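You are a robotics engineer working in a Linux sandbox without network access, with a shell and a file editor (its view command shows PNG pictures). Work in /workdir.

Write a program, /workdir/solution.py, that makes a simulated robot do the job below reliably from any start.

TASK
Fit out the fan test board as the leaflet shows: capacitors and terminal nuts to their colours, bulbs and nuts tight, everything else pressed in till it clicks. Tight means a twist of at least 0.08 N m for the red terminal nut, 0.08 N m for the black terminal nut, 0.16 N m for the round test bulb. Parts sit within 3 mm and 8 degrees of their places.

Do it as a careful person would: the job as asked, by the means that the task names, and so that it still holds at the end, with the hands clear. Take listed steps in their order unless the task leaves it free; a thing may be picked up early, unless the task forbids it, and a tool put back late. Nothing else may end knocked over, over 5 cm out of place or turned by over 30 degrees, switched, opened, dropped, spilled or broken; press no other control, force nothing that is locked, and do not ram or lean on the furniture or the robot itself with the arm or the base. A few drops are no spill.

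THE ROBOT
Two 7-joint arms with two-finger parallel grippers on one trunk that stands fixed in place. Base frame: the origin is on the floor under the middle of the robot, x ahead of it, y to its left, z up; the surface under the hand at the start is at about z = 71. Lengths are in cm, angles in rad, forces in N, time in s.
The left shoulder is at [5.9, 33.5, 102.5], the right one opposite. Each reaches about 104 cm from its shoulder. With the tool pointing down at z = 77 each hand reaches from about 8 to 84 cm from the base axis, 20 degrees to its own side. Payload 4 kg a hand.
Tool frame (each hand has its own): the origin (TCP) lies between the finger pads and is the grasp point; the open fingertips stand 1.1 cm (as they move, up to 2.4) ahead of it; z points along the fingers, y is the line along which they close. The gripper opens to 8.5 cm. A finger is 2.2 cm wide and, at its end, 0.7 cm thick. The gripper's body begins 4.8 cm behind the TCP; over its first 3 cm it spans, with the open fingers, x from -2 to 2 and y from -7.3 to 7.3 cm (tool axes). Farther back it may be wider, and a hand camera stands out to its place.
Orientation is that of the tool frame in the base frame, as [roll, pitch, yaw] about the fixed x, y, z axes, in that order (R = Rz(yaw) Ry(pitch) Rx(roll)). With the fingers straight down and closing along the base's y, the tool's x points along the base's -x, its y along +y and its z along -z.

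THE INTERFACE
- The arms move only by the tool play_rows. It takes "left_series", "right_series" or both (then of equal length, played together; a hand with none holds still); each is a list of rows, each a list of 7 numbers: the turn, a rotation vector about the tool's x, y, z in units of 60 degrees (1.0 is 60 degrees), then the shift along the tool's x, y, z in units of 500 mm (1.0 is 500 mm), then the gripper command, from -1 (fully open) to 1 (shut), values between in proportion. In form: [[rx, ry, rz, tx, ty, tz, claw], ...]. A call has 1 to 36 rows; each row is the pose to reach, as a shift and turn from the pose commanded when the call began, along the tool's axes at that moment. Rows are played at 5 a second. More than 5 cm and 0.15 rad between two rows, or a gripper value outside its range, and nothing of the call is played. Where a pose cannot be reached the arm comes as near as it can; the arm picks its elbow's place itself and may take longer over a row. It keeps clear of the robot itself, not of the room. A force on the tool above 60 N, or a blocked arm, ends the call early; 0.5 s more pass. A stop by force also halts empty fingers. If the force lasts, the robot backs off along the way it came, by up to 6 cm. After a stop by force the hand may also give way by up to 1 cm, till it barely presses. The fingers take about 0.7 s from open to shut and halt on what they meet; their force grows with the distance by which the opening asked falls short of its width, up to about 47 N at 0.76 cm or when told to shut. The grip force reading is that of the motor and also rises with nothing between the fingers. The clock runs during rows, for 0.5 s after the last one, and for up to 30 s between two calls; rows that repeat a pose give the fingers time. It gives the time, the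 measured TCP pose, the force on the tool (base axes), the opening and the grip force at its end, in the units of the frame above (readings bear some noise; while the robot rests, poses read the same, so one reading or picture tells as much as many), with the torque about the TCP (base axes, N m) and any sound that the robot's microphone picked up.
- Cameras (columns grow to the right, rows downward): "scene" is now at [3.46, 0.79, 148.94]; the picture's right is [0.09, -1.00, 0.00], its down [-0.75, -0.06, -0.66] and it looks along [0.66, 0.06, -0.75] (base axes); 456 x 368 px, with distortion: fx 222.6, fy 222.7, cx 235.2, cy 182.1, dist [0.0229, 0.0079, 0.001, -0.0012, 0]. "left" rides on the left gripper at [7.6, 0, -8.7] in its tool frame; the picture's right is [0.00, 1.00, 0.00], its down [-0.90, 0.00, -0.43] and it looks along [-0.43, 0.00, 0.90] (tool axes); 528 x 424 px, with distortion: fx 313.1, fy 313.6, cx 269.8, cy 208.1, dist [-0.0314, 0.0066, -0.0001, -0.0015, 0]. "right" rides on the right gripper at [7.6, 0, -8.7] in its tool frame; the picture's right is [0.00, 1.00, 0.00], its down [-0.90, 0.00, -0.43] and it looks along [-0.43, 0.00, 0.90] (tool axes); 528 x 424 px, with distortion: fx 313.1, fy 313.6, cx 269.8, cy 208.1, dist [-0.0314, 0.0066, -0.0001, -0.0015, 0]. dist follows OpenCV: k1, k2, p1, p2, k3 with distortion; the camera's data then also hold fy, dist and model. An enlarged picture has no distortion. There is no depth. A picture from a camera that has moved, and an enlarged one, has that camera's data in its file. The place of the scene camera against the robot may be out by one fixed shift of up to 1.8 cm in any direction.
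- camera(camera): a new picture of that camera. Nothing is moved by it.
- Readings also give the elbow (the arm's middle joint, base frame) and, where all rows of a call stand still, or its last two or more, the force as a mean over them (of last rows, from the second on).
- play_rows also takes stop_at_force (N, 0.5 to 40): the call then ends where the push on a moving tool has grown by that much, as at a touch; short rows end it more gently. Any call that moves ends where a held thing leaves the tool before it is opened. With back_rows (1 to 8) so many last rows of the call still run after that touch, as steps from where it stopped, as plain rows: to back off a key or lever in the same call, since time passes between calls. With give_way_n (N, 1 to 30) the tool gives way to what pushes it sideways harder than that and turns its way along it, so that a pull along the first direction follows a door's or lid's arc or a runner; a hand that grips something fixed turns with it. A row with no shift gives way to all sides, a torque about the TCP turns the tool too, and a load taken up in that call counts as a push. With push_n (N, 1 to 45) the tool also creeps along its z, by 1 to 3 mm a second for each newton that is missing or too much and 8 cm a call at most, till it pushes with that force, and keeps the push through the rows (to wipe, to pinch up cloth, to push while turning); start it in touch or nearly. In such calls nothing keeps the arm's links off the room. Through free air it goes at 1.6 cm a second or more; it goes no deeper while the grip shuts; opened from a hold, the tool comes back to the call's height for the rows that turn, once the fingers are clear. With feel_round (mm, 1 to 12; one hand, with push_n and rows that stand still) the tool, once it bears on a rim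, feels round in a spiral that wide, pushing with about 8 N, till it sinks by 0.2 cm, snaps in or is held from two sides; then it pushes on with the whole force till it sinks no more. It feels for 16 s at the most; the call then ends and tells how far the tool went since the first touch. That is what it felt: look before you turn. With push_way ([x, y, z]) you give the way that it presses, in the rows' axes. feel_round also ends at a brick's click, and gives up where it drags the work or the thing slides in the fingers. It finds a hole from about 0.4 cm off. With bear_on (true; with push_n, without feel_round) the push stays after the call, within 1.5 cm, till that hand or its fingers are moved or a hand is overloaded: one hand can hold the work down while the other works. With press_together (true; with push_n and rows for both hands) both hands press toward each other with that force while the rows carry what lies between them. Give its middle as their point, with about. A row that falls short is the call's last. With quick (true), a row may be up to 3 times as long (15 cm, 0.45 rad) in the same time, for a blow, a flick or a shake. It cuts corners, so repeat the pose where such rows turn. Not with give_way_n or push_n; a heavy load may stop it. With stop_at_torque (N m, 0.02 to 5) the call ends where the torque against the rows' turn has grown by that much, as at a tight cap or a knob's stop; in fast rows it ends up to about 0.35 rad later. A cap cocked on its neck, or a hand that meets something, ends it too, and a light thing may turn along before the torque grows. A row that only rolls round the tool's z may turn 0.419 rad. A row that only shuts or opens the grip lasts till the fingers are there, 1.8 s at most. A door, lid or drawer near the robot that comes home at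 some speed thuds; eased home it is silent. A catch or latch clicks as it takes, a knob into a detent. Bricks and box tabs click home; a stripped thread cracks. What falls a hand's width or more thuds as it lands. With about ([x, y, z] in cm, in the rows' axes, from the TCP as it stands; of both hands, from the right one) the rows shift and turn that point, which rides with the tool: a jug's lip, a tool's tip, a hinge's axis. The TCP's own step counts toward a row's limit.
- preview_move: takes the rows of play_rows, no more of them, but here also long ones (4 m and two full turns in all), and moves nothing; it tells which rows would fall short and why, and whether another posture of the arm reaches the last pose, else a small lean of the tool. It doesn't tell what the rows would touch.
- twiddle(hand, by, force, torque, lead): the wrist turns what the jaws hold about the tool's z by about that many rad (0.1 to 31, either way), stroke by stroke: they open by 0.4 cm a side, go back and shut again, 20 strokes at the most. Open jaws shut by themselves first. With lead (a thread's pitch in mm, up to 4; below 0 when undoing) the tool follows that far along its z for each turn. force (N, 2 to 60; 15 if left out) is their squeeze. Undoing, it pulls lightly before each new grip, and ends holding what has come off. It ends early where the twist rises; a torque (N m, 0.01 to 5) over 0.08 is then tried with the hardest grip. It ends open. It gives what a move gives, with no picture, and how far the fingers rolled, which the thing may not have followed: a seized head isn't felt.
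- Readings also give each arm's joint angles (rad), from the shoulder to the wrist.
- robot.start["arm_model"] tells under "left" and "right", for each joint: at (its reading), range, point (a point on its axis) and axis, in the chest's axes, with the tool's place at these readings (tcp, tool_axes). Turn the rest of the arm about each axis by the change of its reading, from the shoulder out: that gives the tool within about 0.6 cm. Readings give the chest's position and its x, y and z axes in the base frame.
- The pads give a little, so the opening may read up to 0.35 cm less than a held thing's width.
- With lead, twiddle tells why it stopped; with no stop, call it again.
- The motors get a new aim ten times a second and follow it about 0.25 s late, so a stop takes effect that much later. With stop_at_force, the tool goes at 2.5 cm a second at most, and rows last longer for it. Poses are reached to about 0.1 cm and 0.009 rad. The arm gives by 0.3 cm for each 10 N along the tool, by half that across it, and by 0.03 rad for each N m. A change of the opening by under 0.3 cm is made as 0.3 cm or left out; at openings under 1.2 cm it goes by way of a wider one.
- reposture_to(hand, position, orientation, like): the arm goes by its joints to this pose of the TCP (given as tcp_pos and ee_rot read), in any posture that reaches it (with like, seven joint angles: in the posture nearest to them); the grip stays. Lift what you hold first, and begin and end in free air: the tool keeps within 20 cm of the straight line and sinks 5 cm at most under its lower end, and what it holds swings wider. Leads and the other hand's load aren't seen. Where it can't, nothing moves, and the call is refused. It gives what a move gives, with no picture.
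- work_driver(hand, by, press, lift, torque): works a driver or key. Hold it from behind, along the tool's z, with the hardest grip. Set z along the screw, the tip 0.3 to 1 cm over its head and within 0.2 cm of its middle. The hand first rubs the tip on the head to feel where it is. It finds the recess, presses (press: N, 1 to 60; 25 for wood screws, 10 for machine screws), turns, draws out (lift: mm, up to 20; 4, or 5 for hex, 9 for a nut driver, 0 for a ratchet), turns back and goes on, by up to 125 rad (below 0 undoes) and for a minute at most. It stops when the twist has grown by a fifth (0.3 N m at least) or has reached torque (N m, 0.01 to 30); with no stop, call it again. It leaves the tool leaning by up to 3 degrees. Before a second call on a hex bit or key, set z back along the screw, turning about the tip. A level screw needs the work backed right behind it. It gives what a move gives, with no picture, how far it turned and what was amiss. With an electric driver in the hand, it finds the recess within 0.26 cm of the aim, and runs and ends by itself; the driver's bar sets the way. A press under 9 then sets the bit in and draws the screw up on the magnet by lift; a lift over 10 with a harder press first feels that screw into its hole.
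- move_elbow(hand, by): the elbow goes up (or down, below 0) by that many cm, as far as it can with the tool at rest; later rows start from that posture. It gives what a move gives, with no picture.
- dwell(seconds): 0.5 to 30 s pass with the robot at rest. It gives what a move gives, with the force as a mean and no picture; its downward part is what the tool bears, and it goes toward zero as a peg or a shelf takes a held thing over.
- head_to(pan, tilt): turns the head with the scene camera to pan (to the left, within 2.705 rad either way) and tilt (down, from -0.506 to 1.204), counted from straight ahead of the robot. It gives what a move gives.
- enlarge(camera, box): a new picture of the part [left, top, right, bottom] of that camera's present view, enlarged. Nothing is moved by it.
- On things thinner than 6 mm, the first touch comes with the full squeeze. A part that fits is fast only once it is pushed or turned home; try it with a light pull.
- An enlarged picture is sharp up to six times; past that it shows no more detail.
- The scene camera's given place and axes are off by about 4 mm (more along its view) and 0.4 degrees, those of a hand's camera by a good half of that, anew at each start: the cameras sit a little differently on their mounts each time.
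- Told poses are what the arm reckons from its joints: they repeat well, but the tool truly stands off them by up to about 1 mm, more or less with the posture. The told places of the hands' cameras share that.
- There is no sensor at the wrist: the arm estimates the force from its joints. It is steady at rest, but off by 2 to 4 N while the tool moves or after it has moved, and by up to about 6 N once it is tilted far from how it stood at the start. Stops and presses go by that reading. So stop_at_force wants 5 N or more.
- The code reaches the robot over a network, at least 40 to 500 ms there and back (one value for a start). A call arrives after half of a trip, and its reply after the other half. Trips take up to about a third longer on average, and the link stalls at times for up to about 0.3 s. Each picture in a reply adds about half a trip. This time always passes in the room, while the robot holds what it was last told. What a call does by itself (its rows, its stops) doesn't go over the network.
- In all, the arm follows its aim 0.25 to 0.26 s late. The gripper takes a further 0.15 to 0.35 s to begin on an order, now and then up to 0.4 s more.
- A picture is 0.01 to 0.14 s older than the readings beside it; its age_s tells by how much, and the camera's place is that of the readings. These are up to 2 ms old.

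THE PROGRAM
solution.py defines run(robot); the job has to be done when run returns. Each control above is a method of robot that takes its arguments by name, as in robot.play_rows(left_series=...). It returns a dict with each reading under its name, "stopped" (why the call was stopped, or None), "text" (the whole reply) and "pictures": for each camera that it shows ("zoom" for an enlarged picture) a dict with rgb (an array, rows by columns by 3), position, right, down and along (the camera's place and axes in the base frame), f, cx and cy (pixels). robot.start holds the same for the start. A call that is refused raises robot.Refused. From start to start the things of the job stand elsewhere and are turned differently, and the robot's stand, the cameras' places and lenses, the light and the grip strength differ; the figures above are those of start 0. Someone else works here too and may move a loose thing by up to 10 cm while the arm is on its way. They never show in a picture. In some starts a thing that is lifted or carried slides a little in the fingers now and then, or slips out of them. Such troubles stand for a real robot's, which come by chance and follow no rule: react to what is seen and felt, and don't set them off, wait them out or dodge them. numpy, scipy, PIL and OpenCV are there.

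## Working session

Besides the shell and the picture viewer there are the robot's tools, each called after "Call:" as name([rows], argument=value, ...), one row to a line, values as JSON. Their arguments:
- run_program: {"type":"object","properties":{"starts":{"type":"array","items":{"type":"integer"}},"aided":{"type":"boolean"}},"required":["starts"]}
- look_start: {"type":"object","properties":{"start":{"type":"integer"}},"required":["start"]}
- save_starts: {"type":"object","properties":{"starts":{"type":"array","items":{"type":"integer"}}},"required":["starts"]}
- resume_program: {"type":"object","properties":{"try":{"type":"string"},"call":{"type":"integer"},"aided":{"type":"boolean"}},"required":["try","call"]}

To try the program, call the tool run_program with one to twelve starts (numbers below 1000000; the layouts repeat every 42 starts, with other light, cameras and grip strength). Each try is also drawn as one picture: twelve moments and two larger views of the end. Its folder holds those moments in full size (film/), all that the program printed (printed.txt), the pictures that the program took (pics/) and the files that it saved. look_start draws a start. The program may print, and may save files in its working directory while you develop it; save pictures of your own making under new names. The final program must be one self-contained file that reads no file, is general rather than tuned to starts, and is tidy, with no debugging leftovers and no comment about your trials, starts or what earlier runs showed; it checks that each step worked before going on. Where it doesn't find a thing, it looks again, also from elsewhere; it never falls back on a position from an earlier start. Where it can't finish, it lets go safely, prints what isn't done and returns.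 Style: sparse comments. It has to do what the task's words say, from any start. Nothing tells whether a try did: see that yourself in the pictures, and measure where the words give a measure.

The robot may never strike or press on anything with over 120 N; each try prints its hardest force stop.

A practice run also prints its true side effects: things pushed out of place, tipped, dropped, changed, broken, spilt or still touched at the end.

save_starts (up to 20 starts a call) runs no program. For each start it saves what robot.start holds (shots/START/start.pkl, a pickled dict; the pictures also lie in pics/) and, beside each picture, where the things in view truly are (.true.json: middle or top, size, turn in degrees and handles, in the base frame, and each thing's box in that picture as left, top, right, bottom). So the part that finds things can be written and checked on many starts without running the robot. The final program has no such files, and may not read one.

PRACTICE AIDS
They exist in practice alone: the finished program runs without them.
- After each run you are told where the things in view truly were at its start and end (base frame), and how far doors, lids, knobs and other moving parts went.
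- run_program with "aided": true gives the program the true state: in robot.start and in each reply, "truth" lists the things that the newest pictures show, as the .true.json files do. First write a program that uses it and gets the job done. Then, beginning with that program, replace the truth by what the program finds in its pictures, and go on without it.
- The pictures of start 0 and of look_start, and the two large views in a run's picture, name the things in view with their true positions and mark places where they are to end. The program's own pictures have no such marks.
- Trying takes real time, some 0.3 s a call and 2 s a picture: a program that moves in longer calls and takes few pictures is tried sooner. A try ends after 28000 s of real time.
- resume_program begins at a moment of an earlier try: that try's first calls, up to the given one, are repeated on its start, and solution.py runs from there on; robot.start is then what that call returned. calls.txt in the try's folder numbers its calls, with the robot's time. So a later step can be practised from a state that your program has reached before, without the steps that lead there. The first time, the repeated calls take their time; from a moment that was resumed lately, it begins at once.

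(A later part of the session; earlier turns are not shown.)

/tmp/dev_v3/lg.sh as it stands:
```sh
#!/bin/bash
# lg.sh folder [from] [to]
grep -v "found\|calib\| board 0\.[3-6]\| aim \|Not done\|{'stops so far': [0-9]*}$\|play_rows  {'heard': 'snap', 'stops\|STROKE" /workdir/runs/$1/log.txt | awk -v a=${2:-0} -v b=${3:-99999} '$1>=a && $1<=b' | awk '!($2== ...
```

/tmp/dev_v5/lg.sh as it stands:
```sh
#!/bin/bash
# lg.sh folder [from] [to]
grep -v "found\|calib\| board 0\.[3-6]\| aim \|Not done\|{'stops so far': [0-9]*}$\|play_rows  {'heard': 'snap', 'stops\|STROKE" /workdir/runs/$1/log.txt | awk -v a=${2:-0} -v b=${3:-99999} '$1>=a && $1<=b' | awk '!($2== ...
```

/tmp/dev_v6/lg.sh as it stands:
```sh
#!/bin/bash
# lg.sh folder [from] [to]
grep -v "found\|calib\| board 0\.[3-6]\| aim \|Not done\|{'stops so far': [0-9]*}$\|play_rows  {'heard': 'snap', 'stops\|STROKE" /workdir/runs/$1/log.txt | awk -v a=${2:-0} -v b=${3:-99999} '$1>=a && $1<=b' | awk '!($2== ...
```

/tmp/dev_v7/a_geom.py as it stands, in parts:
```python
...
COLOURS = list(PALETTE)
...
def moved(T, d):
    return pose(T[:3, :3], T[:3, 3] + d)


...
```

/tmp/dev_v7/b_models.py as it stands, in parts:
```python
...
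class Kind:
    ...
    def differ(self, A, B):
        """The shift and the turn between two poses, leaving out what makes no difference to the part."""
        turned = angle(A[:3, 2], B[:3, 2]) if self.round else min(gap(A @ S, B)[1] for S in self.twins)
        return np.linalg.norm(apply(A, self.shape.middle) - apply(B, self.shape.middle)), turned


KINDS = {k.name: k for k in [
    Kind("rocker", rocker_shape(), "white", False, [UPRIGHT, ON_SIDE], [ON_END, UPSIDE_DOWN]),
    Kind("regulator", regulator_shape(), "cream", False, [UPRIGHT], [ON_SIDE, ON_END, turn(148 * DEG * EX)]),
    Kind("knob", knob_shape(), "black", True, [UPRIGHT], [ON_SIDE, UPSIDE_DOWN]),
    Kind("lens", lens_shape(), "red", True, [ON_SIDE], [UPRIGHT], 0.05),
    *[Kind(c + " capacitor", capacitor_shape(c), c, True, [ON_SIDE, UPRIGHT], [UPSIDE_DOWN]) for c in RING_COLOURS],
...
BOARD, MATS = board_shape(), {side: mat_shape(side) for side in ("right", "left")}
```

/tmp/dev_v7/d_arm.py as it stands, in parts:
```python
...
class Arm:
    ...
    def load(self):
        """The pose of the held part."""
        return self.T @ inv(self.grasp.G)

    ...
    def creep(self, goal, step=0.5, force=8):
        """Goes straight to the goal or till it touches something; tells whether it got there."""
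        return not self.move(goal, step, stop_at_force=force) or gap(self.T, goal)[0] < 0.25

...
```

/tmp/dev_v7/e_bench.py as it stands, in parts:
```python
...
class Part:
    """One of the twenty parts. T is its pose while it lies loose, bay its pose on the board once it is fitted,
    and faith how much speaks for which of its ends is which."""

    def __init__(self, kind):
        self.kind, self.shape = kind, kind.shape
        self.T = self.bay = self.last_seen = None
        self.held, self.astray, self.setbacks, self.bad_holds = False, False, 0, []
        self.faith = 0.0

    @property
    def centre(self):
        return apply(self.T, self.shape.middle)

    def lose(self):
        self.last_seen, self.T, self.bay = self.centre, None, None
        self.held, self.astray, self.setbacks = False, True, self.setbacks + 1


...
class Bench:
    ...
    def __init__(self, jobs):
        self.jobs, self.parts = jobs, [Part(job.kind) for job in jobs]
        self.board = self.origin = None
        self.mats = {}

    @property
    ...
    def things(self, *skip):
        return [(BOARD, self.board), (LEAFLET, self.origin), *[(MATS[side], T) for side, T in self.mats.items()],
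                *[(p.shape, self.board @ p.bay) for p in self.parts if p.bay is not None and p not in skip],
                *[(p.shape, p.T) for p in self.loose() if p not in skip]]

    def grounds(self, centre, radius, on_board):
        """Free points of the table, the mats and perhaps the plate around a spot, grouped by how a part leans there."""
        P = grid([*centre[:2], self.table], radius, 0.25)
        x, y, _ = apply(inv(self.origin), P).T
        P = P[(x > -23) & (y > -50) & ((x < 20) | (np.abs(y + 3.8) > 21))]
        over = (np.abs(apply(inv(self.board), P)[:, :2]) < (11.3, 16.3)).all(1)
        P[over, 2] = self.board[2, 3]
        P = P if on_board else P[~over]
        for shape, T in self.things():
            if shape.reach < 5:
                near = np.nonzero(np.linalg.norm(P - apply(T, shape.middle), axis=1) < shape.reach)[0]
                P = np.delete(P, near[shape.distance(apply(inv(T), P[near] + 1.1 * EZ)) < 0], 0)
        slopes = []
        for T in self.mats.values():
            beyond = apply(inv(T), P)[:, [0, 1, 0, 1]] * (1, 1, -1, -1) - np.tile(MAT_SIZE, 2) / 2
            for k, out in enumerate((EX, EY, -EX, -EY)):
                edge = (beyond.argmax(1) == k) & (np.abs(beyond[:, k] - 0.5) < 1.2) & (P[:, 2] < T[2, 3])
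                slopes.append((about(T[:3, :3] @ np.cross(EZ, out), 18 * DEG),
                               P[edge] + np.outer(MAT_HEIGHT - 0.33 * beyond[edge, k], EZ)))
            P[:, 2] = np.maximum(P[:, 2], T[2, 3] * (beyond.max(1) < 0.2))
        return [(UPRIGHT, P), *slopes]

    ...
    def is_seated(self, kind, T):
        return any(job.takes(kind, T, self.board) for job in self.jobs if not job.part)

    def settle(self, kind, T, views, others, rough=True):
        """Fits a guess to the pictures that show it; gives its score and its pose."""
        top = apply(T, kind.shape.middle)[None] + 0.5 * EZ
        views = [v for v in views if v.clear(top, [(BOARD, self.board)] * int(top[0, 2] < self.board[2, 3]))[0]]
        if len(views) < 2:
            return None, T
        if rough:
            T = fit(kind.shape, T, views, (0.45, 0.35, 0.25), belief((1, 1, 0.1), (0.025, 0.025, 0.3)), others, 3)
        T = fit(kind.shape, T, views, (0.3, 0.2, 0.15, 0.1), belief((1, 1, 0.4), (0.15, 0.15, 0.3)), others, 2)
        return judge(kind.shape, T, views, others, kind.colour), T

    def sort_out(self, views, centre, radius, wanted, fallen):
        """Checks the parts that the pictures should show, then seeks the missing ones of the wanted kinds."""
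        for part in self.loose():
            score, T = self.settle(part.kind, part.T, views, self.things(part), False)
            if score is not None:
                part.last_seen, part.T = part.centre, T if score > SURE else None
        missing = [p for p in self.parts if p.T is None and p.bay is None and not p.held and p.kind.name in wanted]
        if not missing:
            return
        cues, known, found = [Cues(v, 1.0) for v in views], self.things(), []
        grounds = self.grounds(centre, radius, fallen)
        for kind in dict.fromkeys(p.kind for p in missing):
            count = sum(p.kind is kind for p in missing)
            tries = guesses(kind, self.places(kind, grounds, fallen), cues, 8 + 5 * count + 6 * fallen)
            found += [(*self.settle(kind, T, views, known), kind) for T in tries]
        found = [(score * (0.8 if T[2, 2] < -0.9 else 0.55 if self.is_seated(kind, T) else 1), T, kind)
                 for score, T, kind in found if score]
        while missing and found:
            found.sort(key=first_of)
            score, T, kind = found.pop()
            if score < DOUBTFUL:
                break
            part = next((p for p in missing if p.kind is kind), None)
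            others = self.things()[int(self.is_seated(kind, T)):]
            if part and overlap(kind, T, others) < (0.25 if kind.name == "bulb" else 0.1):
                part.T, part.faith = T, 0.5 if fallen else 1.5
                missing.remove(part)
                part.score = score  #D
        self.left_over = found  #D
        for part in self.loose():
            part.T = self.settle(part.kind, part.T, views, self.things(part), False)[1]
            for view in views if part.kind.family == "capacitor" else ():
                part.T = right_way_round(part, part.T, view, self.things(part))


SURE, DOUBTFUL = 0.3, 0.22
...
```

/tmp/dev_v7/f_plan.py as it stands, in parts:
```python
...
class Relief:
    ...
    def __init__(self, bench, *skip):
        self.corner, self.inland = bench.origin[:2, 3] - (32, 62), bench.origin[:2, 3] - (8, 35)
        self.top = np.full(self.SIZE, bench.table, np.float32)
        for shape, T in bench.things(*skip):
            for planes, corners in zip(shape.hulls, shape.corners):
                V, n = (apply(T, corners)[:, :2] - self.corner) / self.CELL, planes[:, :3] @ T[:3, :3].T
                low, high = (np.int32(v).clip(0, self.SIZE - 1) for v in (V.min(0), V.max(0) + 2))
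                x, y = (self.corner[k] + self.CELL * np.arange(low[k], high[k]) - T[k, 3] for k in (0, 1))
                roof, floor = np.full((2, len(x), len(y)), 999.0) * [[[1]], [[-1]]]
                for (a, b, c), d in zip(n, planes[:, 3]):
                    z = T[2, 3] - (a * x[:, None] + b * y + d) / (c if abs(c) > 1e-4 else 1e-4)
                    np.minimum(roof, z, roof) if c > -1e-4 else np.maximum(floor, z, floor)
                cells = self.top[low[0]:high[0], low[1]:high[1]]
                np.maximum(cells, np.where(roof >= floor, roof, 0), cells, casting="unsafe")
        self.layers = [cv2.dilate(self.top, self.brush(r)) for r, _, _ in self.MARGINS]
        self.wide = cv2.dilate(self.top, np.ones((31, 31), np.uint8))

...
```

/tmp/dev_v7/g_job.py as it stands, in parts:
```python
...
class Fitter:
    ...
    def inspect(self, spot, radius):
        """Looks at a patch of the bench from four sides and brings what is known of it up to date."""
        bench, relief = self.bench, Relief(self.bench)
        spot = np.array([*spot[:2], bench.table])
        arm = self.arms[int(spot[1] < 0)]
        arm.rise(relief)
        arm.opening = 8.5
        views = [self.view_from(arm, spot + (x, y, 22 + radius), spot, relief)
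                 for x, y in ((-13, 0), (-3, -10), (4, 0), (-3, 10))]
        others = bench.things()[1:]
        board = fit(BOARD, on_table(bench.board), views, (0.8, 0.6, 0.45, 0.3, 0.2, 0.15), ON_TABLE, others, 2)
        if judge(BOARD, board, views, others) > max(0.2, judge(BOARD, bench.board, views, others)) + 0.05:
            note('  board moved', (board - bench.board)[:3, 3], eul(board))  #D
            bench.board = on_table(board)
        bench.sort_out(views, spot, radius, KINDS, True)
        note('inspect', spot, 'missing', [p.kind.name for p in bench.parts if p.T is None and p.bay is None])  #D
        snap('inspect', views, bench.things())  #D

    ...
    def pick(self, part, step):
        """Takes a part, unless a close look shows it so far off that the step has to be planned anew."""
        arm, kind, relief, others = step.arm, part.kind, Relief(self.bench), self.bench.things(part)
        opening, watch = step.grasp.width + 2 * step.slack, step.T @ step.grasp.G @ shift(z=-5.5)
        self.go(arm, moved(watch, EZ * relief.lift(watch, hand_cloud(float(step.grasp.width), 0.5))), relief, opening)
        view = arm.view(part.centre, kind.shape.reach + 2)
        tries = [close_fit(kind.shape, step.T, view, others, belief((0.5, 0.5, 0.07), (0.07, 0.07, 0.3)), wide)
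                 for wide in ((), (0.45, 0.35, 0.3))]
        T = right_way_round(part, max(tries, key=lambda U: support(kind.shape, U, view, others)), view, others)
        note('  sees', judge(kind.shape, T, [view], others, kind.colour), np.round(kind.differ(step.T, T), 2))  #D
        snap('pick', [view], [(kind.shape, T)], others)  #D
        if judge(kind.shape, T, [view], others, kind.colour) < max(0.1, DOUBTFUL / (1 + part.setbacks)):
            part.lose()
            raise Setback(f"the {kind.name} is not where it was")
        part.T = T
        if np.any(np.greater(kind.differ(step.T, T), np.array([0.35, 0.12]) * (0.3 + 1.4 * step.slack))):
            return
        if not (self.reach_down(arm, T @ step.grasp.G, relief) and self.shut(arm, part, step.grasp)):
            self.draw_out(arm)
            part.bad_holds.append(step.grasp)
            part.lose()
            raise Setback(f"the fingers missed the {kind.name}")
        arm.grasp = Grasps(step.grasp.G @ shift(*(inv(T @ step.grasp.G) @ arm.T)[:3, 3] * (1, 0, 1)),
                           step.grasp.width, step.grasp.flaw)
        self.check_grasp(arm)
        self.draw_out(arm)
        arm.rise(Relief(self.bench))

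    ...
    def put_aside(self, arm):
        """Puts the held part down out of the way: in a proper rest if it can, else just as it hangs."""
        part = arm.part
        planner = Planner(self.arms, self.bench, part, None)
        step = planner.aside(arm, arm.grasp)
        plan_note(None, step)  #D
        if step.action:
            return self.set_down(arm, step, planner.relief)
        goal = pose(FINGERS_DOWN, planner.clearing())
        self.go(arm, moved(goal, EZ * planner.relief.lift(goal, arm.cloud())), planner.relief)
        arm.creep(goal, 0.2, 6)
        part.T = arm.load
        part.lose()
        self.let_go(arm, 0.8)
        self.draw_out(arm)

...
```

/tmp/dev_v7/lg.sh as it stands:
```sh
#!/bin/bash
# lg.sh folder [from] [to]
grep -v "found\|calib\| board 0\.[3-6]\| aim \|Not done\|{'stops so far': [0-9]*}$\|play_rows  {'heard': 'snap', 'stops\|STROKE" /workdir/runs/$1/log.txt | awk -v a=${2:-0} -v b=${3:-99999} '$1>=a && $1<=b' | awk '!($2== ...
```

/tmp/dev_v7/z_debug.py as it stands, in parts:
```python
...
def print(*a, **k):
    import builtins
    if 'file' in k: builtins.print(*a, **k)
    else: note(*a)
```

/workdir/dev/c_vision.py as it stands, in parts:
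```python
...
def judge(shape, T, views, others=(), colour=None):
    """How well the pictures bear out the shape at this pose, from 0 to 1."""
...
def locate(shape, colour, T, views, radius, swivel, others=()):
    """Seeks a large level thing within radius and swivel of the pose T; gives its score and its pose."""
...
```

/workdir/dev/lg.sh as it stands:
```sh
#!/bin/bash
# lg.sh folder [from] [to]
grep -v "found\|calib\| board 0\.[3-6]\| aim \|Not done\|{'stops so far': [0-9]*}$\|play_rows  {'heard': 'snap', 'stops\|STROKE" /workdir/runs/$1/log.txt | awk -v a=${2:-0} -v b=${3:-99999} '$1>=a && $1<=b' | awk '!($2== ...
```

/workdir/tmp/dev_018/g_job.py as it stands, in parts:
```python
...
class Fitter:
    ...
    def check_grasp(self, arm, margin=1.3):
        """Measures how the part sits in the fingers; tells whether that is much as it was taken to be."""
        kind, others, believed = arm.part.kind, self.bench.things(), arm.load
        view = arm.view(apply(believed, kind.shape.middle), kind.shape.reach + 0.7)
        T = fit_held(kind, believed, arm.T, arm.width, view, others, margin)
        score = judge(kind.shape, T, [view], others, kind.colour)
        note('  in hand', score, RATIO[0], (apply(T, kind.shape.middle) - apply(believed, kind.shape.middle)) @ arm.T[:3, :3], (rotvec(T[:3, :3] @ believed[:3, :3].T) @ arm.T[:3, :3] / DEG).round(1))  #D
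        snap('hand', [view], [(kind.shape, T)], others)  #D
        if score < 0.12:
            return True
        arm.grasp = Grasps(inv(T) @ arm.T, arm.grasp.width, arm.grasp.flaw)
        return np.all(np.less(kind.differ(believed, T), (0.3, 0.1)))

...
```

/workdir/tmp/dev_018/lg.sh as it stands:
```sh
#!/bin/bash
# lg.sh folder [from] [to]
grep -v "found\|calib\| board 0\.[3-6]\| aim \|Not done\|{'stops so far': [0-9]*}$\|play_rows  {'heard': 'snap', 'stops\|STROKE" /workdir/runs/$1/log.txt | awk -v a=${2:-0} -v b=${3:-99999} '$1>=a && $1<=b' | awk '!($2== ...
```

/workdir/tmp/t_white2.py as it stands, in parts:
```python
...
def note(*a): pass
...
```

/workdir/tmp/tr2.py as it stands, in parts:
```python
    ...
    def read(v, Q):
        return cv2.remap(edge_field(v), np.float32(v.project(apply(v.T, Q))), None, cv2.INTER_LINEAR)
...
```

View /workdir/tmp/a.png

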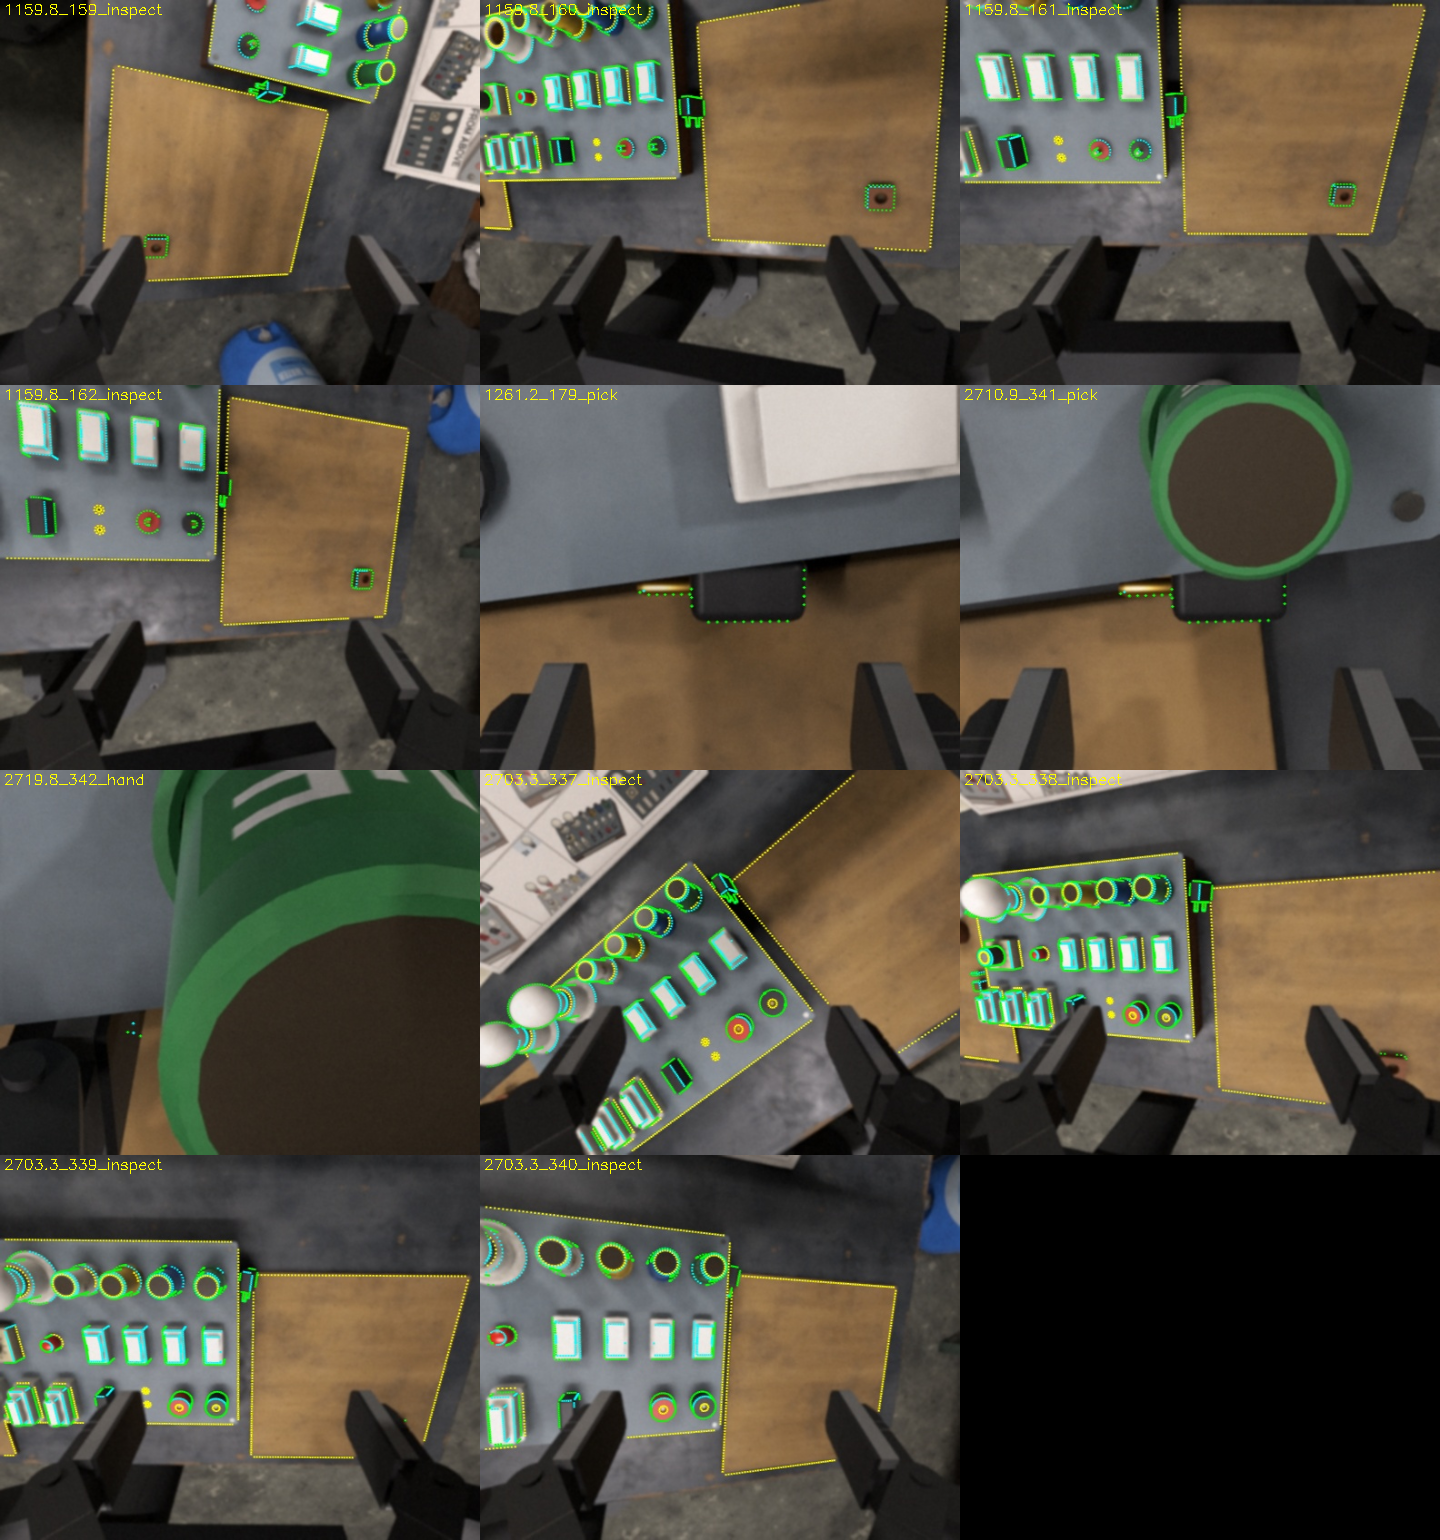

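```bash
cd /workdir && awk '$1>=1467 && $1<=2100' runs/026_start71/log.txt | cut -c1-150 | awk 'NR<=34 || NR%14==0' | head -60; echo; W=150 dev/lg.sh 026_start71 270 400 | head -40
```

```text
 1467.3     ! right twiddle the twist at the wrist rose to the torque asked for {'fingers rolled': 0.017, 'strokes': 2}
 1467.3   SCREWED red nut 41.11 True
 1469.1 ===== 17 black nut at (-7.2, -13.5) on the board cpu 81 real 1913
 1469.1  > pick right 1.1 w 2.44 (array([43.5, 24.6, 74.4]), 'tilt', 1) 0.5
 1473.1   sees 0.6 [0.11 0.  ]
 1478.8   in hand 0.55 new new  [12.7 12.6] [ 0.01  0.02 -0.  ] [ 0.  -0.2  0. ] 
 1480.6  > insert right 0.5 w 2.44 (array([ 53.3, -24.5,  78.7]), 'tilt', 0) 0.5
 1484.7   in hand 0.54 None None [0.44 0.44] [10.5] [ 0.  0. -0.] [ 0. -0.  0.] 
 1484.7   board 0.59 [-0.07  0.04  0.  ] 0.0
 1486.4   in hand 0.52 None None [0.38 0.38] [9.] [-0. -0.  0.] [-0.  0. -0.] 
 1486.4   board 0.59 [ 0.02 -0.   -0.01] -0.1
 1488.3   aim [ 0.08 -0.05  0.03] 0.22
 1491.2   TOUCH black nut -0.49 of 1.25 [ 0.01 -0.  ]
 1498.0   THREAD 2.2 height -0.56 [ 0.09 -0.02]
 1499.4   PULL rose 0.01 [-5.   1.7 -8.4]
 1503.8   turn right -2.62 -7.85 1.87 0
 1509.3   board 0.66 [-0.01  0.08 -0.  ] -0.0
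 1515.4   STROKE 0.34 0.0 -0.01 2.48 [ 0.11 -0.36  0.1 ] [-3.1 -1.  -1.1] 17.2
 1520.0   STROKE 0.33 0.34 -0.05 2.48 [ 0.3  -0.17 -0.19] [-1.2 -2.8 -1. ] 17.5
 1524.9   STROKE 0.33 0.67 -0.03 2.48 [ 0.26 -0.24  0.21] [-1.9 -0.6 -1.5] 17.3
 1530.3   STROKE 0.33 1.0 0.08 2.48 [ 0.19 -0.53 -0.09] [-3.6 -1.5  0. ] 17.0
 1535.2   STROKE 0.34 1.33 0.02 2.48 [ 0.18 -0.4   0.13] [-1.8 -1.9 -0.5] 16.8
 1540.0   STROKE 0.34 1.67 0.04 2.48 [ 0.3  -0.41  0.01] [-2.6 -1.1 -0.4] 17.2
 1545.5   STROKE 0.33 2.01 -0.02 2.45 [ 0.27 -0.48  0.07] [-3.8 -3.  -0.7] 17.0
 1550.8   STROKE 0.34 2.34 -0.01 2.48 [ 0.12 -0.77 -0.2 ] [-4.3 -0.6 -0.7] 16.7
 1556.5   STROKE 0.33 2.69 0.02 2.48 [ 0.26 -0.21  0.02] [-1.6  0.1 -1.5] 17.3
 1561.3   STROKE 0.33 3.02 -0.05 2.48 [ 0.15 -0.27 -0.01] [-1.2 -1.  -0.2] 17.5
 1566.0   STROKE 0.32 3.35 -0.05 2.48 [ 0.1  -0.62 -0.02] [-2.  -0.9 -2.2] 17.3
 1570.8   STROKE 0.33 3.67 -0.05 2.48 [ 0.37 -0.34  0.  ] [-1.9 -2.5 -0.8] 17.4
 1575.5   STROKE 0.32 4.0 -0.03 2.45 [ 0.43 -0.73 -0.21] [-3.4 -1.8  0. ] 17.2
 1580.4   STROKE 0.33 4.32 0.05 2.48 [ 0.28 -0.42  0.04] [-1.6 -4.3 -1.2] 17.4
 1586.2   STROKE 0.32 4.64 0.03 2.48 [ 0.47 -0.42 -0.02] [-2.6 -2.8 -2.5] 17.2
 1591.4   STROKE 0.32 4.96 0.0 2.48 [ 0.31 -0.77 -0.12] [-3.  -1.9 -1.3] 17.3
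 1596.1   STROKE 0.34 5.28 -0.04 2.48 [ 0.38 -0.21 -0.01] [-1.4 -3.9 -0.6] 16.8
 1635.6   STROKE 0.33 7.94 -0.01 2.45 [ 0.32 -0.33  0.  ] [ 0.1 -4.3 -1.7] 17.3
 1708.9   STROKE 0.34 12.55 -0.02 2.48 [ 0.25 -0.62 -0.04] [-2.9 -0.9 -1.1] 17.1
 1778.2   STROKE 0.32 17.08 0.08 2.48 [ 0.29 -0.4  -0.06] [-2.  -1.1 -0.6] 16.9
 1850.1   STROKE 0.33 21.57 -0.0 2.48 [ 0.34 -0.41  0.11] [-2.1 -0.5 -1.7] 17.3
 1918.4   STROKE 0.32 26.02 -0.04 2.45 [ 0.28 -0.35 -0.13] [-4.9 -0.5 -1.5] 17.2
 1987.6   STROKE 0.31 30.45 -0.01 2.48 [ 0.34 -0.5   0.02] [-2.5 -1.8 -0.4] 17.0
 2056.8   STROKE 0.36 35.11 -0.05 2.48 [ 0.32 -0.22  0.05] [-2.2 -0.2 -1.3] 17.1

 270.5 sees 0.68 [0.05 0.03]
 279.2 > hand over left 5.2 w 2.2 0.5
 291.9 taker sees 0.62 [0.04 0.23 0.03]
 305.2 in hand 0.43 new new [ 4.4 11.3] [-0.1 0.05 0.27] [0. 0.1 0.2] SLID
 305.2 > insert left 2.7 w 2.2 ([ 59.7, -24.4, 79. ]), 'tilt', 30) 0.5
 315.3 TOUCH rocker 0.12 of 1.1 [-0.02 0.03]
 332.5 ! left play_rows {'the left tool went since the first touch': [0.21, -0.01, -0.39]}
 334.7 FELT -0.24 [0.23 0.01]
 336.9 SETBACK the rocker does not go in
 339.1 PULL rose 0.5 [-0.2 1.1 -1.2]
 339.1 > insert left 2.7 w 2.2 ([ 59.7, -24.4, 79. ]), 'tilt', 30) 0.5
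 340.6 in hand 0.36 failed failed [0.37 0.37] [ 2.6 6.9 12. ] [-0.52 0.01 0.07] [ 0. -24.2 0. ] SLID
 340.6 > hand over right 7.0 w 4.0 0.5
 349.7 in hand 0.19 None None [0.49 0.49] [12.5] [0. 0. 0.01] [-0. -0.4 0. ] 
 360.1 taker sees 0.3 [0.08 0.07 0.04]
 376.7 in hand 0.28 new new [0.5 8.9] [-0.02 0.02 0.14] [-0. -5.1 0.2] SLID
 376.7 > hand over left 4.6 w 2.2 0.5
 392.0 taker sees 0.49 [0.08 0.26 0.05]
```

```bash
cd /workdir && for d in runs/02[0-6]_start*; do [ -f $d/log.txt ] && grep -h "SETBACK the .* slipped" $d/log.txt | sed "s|^|$(basename $d) |"; done | cut -c1-90; ls -d runs/02[0-6]_start* | wc -l
```

```text
020_start10   526.5 SETBACK the lens slipped
020_start11  2751.5 SETBACK the bulb slipped
020_start12   860.0 SETBACK the green capacitor slipped
021_start15  2040.8 SETBACK the bulb slipped
021_start3  1920.7 SETBACK the bulb slipped
021_start6   628.6 SETBACK the white capacitor slipped
021_start9   827.3 SETBACK the blue capacitor slipped
022_start42  1180.7 SETBACK the link slipped
022_start54   295.5 SETBACK the rocker slipped
022_start54  1111.2 SETBACK the green capacitor slipped
022_start55   749.1 SETBACK the yellow capacitor slipped
022_start57  1886.1 SETBACK the bulb slipped
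023_start22   408.2 SETBACK the regulator slipped
023_start22   490.9 SETBACK the knob slipped
023_start28   474.1 SETBACK the lens slipped
023_start28   793.3 SETBACK the green capacitor slipped
026_start68   587.5 SETBACK the lens slipped
026_start68   855.1 SETBACK the yellow capacitor slipped
026_start70   751.2 SETBACK the green capacitor slipped
026_start70  1140.3 SETBACK the link slipped
50
```

```bash
cd /workdir && awk '$1>=1484 && $1<=1522' runs/026_start71/mycalls.txt | sed -E 's/ F \[[^]]*\] M \[[^]]*\]//' | cut -c1-210; python3 - <<'E'
import pickle,numpy as np
s=pickle.load(open('/workdir/shots/29/start.pkl','rb')); print(np.array(s['arm_model']['right']['range']))
E
```

```text
 1484.7 play_rows {'right_series': 17} p [53.46, -24.43, 82.35] w 2.48 44.6 q [-0.342, 0.873, -0.894, 1.667, 0.785, 1.002, 1.532]  
 1486.4 play_rows {'right_series': 4, 'stop_at_force': 8} p [53.23, -24.48, 80.75] w 2.48 45.2 q [-0.335, 0.894, -0.871, 1.688, 0.81, 0.963, 1.513]  
 1487.5 play_rows {'right_series': 1} p [53.14, -24.48, 80.29] w 2.48 44.5 q [-0.332, 0.899, -0.866, 1.693, 0.815, 0.953, 1.506]  
 1488.3 play_rows {'right_series': 1} p [53.3, -24.52, 80.2] w 2.48 44.7 q [-0.33, 0.901, -0.862, 1.688, 0.815, 0.953, 1.503]  
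 1491.2 play_rows {'right_series': 15, 'stop_at_force': 8} p [53.23, -24.47, 79.43] w 2.48 45.5 q [-0.328, 0.911, -0.852, 1.696, 0.824, 0.934, 1.496] stopped in row 12 (right hand): the force on the tool change
 1495.8 play_rows {'right_series': 20, 'push_n': 7, 'push_way': [-0.01, -0.0, 1.0]} p [53.09, -24.41, 79.36] w 2.48 44.9 q [0.009, 0.731, -0.264, 1.73, 0.274, 0.707, -0.262]  
 1498.0 play_rows {'right_series': 8, 'push_n': 3, 'push_way': [-0.01, -0.0, 1.0], 'give_way_n': 3} p [53.09, -24.41, 79.36] w 2.48 45.2 q [0.009, 0.731, -0.264, 1.73, 0.274, 0.707, -0.262]  
 1499.4 play_rows {'right_series': 4} p [53.09, -24.41, 79.37] w 2.48 44.6 q [0.01, 0.731, -0.262, 1.728, 0.272, 0.707, -0.262]  
 1500.6 play_rows {'right_series': 3} p [53.09, -24.41, 79.37] w 2.48 44.4 q [0.009, 0.731, -0.262, 1.728, 0.272, 0.709, -0.262]  
 1502.4 play_rows {'right_series': 1} p [53.11, -24.42, 79.39] w 3.25 0.1 q [0.01, 0.731, -0.262, 1.728, 0.274, 0.707, -0.262]  
 1503.8 play_rows {'right_series': 4} p [53.19, -24.4, 81.47] w 3.25 0.1 q [0.002, 0.696, -0.274, 1.712, 0.258, 0.759, -0.25]  
 1509.3 play_rows {'right_series': 24} p [53.24, -24.45, 84.46] w 3.25 0.0 q [0.494, 0.661, 0.497, 1.695, -0.389, 0.883, -2.456]  
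 1510.7 play_rows {'right_series': 3} p [53.11, -24.37, 82.04] w 3.25 0.0 q [0.483, 0.698, 0.476, 1.719, -0.415, 0.826, -2.435]  
 1511.6 play_rows {'right_series': 2, 'stop_at_force': 8} p [53.26, -24.32, 81.18] w 3.25 0.1 q [0.478, 0.716, 0.469, 1.721, -0.424, 0.808, -2.429]  
 1513.4 play_rows {'right_series': 6, 'stop_at_force': 8} p [53.2, -24.38, 79.43] w 3.25 0.0 q [0.476, 0.747, 0.461, 1.731, -0.438, 0.77, -2.421]  
 1514.6 play_rows {'right_series': 1} p [53.19, -24.37, 79.42] w 2.48 18.1 q [0.478, 0.747, 0.461, 1.731, -0.438, 0.77, -2.421]  
 1515.4 play_rows {'right_series': 1} p [53.19, -24.38, 79.42] w 2.48 17.2 q [0.606, 0.799, 0.679, 1.735, -0.635, 0.845, -2.59]  
 1516.4 play_rows {'right_series': 1} p [53.2, -24.38, 79.41] w 3.19 0.0 q [0.606, 0.799, 0.679, 1.735, -0.635, 0.845, -2.59]  
 1517.2 play_rows {'right_series': 1} p [53.25, -24.42, 79.47] w 3.19 0.0 q [0.466, 0.745, 0.447, 1.726, -0.421, 0.771, -2.433]  
 1518.0 play_rows {'right_series': 1} p [53.2, -24.35, 79.41] w 3.19 0.2 q [0.459, 0.744, 0.44, 1.731, -0.429, 0.764, -2.421]  
 1519.2 play_rows {'right_series': 1} p [53.21, -24.37, 79.39] w 2.48 17.1 q [0.461, 0.744, 0.442, 1.731, -0.429, 0.763, -2.423]  
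 1520.0 play_rows {'right_series': 1} p [53.2, -24.39, 79.38] w 2.48 17.5 q [0.597, 0.792, 0.672, 1.747, -0.651, 0.831, -2.564]  
 1521.1 play_rows {'right_series': 1} p [53.17, -24.31, 79.36] w 3.16 0.1 q [0.597, 0.792, 0.672, 1.747, -0.651, 0.831, -2.566]  
 1521.9 play_rows {'right_series': 1} p [53.18, -24.35, 79.46] w 3.16 0.0 q [0.457, 0.74, 0.442, 1.738, -0.442, 0.759, -2.41]  
[[-3.05433  3.05433]
 [-2.19911  2.19911]
 [-3.05433  3.05433]
 [ 0.03491  2.53073]
 [-3.05433  3.05433]
 [-2.04204  2.04204]
 [-3.05433  3.05433]]
```

```bash
cd /workdir && python3 - <<'E'
def sub(path, old, new):
    s=open(path).read(); assert s.count(old)==1, (path, old, s.count(old))
    open(path,'w').write(s.replace(old,new))

# A: a lost part stays in the height map till it has been looked for
sub('dev/e_bench.py','''    """One of the twenty parts. T is its pose while it lies loose, bay its pose on the board once it is fitted,
    and faith how much speaks for which of its ends is which."""''','''    """One of the twenty parts. T is its pose while it lies loose, bay its pose on the board once it is fitted,
    trace about where it was left if it has been lost, and faith how much speaks for which of its ends is which."""''')
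sub('dev/e_bench.py','''        self.T = self.bay = self.last_seen = None''','''        self.T = self.bay = self.last_seen = self.trace = None''')
sub('dev/e_bench.py','''        self.last_seen, self.T, self.bay = self.centre, None, None
''','''        self.last_seen, self.trace, self.T, self.bay = self.centre, None if self.held else self.T, None, None
''')
sub('dev/e_bench.py','''    def grounds(self, centre''','''    def traces(self):
        return [(p.shape, p.trace) for p in self.parts if p.T is None and p.trace is not None]

    def grounds(self, centre''')
sub('dev/f_plan.py','''        for shape, T in bench.things(*skip):
            for planes''','''        for shape, T in bench.things(*skip) + bench.traces():
            for planes''')
sub('dev/g_job.py','''        arm.creep(goal, 0.2, 6)
        part.T = arm.load
        part.lose()''','''        arm.creep(goal, 0.2, 6)
        part.T, part.held = arm.load, False
        part.lose()''')
sub('dev/e_bench.py','''                part.T, part.faith = T, 0.5 if fallen else 1.5
''','''                part.T, part.trace, part.faith = T, None, 0.5 if fallen else 1.5
''')

# B: mats are fitted again, and sought if they have moved
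sub('dev/g_job.py','''        bench.sort_out(views, spot, radius, KINDS, True)
''','''        bench.check_mats(views, spot)
        bench.sort_out(views, spot, radius, KINDS, True)
''')
sub('dev/e_bench.py','''    def sort_out(self''','''    def check_mats(self, views, centre):
        """Seeks a mat near the centre afresh, in case it has been moved."""
        for side, T in self.mats.items():
            if np.linalg.norm((T[:3, 3] - centre)[:2]) < 22:
                others = [(shape, U) for shape, U in self.things() if shape is not MATS[side]]
                score = judge(MATS[side], T, views, others, COLOURS.index("mat"))
                found = locate(MATS[side], "mat", T, views, 13, 30, others) if score < 0.3 else (0, T)
                note('  mat', side, score, found[0], (found[1] - T)[:2, 3])  #D
                if found[0] > max(0.25, score + 0.08):
                    self.mats[side] = found[1]

    def sort_out(self''')

# C: finds that a close look did not bear out count for less
sub('dev/e_bench.py','''        self.mats = {}
''','''        self.mats, self.false_finds = {}, []
''')
sub('dev/e_bench.py','''        found = [(score * (0.8 if T[2, 2] < -0.9 else 0.55 if self.is_seated(kind, T) else 1), T, kind)
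                 for score, T, kind in found if score]
''','''        found = [(score * self.likelihood(kind, T), T, kind) for score, T, kind in found if score]
''')
sub('dev/e_bench.py','''    def settle(self''','''    def likelihood(self, kind, T):
        """Less than 1 for an unusual pose, and for a spot where such a part has been taken to be in error."""
        errors = sum(k is kind and kind.differ(T, U)[0] < 2.5 for k, U in self.false_finds)
        return 0.7 ** errors * (0.8 if T[2, 2] < -0.9 else 0.55 if self.is_seated(kind, T) else 1)

    def settle(self''')
sub('dev/g_job.py','''        if judge(kind.shape, T, [view], others, kind.colour) < max(0.1, DOUBTFUL / (1 + part.setbacks)):
            part.lose()
''','''        score = judge(kind.shape, T, [view], others, kind.colour)
        if score < DOUBTFUL:
            self.bench.false_finds.append((kind, T))
        if score < max(0.1, DOUBTFUL / (1 + self.bench.searches)):
            part.lose()
''') if False else None
E
sed -n '/def pick/,/def aim/p' dev/g_job.py | head -5; for d in runs/02[0-6]_start*; do [ -f $d/log.txt ] && awk -v d=$(basename $d) '/  sees /{ if ($3<0.25) {s=$0; getline n; print d, s, "|", substr(n,1,70)} }' $d/log.txt; done | cut -c1-150 | grep -v 026_start68 | head -70
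```

```text
    def pick(self, part, step):
        """Takes a part, unless a close look shows it so far off that the step has to be planned anew."""
        arm, kind, relief, others = step.arm, part.kind, Relief(self.bench), self.bench.things(part)
        opening, watch = step.grasp.width + 2 * step.slack, step.T @ step.grasp.G @ shift(z=-5.5)
        self.go(arm, moved(watch, EZ * relief.lift(watch, hand_cloud(float(step.grasp.width), 0.5))), relief, opening)
020_start11   471.6   sees 0.0 [0.03 0.  ] |   471.6 SETBACK the regulator is not where it was
020_start12   124.0   sees 0.0 [0.01 0.  ] |   124.0 SETBACK the rocker is not where it was
020_start2  1659.6   sees 0.17 [0.08 0.1 ] |  1667.1 SETBACK the fingers missed the fuse
020_start8  1235.2   sees 0.13 [0.1  0.01] |  1242.4   in hand 0.39 [-4.  -4.5 10.9] [-0.79  0.04  0.14] [ 0.5  7.2
020_start8  1308.7   sees 0.15 [0.18 0.2 ] |  1308.7  > pick left 4.1 w 4.6 (array([48.2, -4.8, 78.3]), 'tilt', 10)
020_start8  1310.6   sees 0.22 [0.46 0.24] |  1310.6  > pick left 3.7 w 4.6 (array([48.2, -4.8, 78.3]), 'tilt', 8) 
020_start8  1312.5   sees 0.12 [0.29 0.14] |  1312.5  > pick left 3.9 w 4.6 (array([48.4, -5. , 78.3]), 'tilt', 8) 
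020_start8  1314.3   sees 0.16 [0.17 0.15] |  1314.3  > pick left 4.5 w 4.6 (array([48.4, -4.8, 78.2]), 'tilt', 8) 
020_start8  1316.4   sees 0.14 [0.14 0.02] |  1326.1   in hand 0.11 [-5.9 -4.2 -0.4] [ 0.04 -0.02  0.44] [ 0.  1. -
021_start11   496.8   sees 0.0 [0.01 0.01] |   496.8 SETBACK the regulator is not where it was
021_start3   668.0   sees 0.22 [0.11 0.03] |   668.0 SETBACK the white capacitor is not where it was
021_start5   768.3   sees 0.2 [0.04 0.02] |   775.6   in hand 0.34 new 6  [0.5 8.2] [ 0.05 -0.02 -0.06] [ 0.1 -1.1
021_start7   604.6   sees 0.0 [0.03 0.  ] |   604.6 SETBACK the white capacitor is not where it was
022_start42   680.3   sees 0.01 [0.12 0.06] |   680.3 SETBACK the yellow capacitor is not where it was
022_start50  2366.8   sees 0.06 [0.36 0.19] |  2366.8 SETBACK the fuse is not where it was
022_start52   323.9   sees 0.0 [0. 0.] |   323.9 SETBACK the rocker is not where it was
022_start54   257.1   sees 0.0 [0.02 0.01] |   257.1 SETBACK the rocker is not where it was
022_start57   674.4   sees 0.21 [0.65 0.1 ] |   674.4 SETBACK the white capacitor is not where it was
022_start59   429.4   sees 0.02 [0.16 0.02] |   429.4 SETBACK the regulator is not where it was
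022_start60   450.7   sees 0.21 [0.1 0. ] |   450.7 SETBACK the knob is not where it was
023_start20   591.8   sees 0.01 [0. 0.] |   591.8 SETBACK the white capacitor is not where it was
023_start20   643.1   sees 0.1 [0.06 0.06] |   649.0   in hand 0.18 new new  [ 7.6 10.4] [0.   0.04 0.03] [ 0.1  0.
023_start23   428.5   sees 0.15 [0.11 0.01] |   428.5 SETBACK the knob is not where it was
023_start25   412.0   sees 0.0 [0. 0.] |   412.0 SETBACK the rocker is not where it was
023_start29   611.4   sees 0.22 [0.18 0.  ] |   617.3   in hand 0.1 new new  [6.3 9.6] [-0.01  0.03 -0.01] [-0.   0.
023_start31   437.3   sees 0.19 [0.15 0.04] |   437.3 SETBACK the knob is not where it was
023_start31   466.7   sees 0.2 [0.14 0.02] |   472.3   in hand 0.18 new new  [14.9 15.7] [0.03 0.03 0.06] [ 0.  -0.
026_start110   675.4   sees 0.0 [0.02 0.  ] |   675.4 SETBACK the yellow capacitor is not where it was
026_start72   462.5   sees 0.0 [0.01 0.01] |   462.5 SETBACK the regulator is not where it was
```

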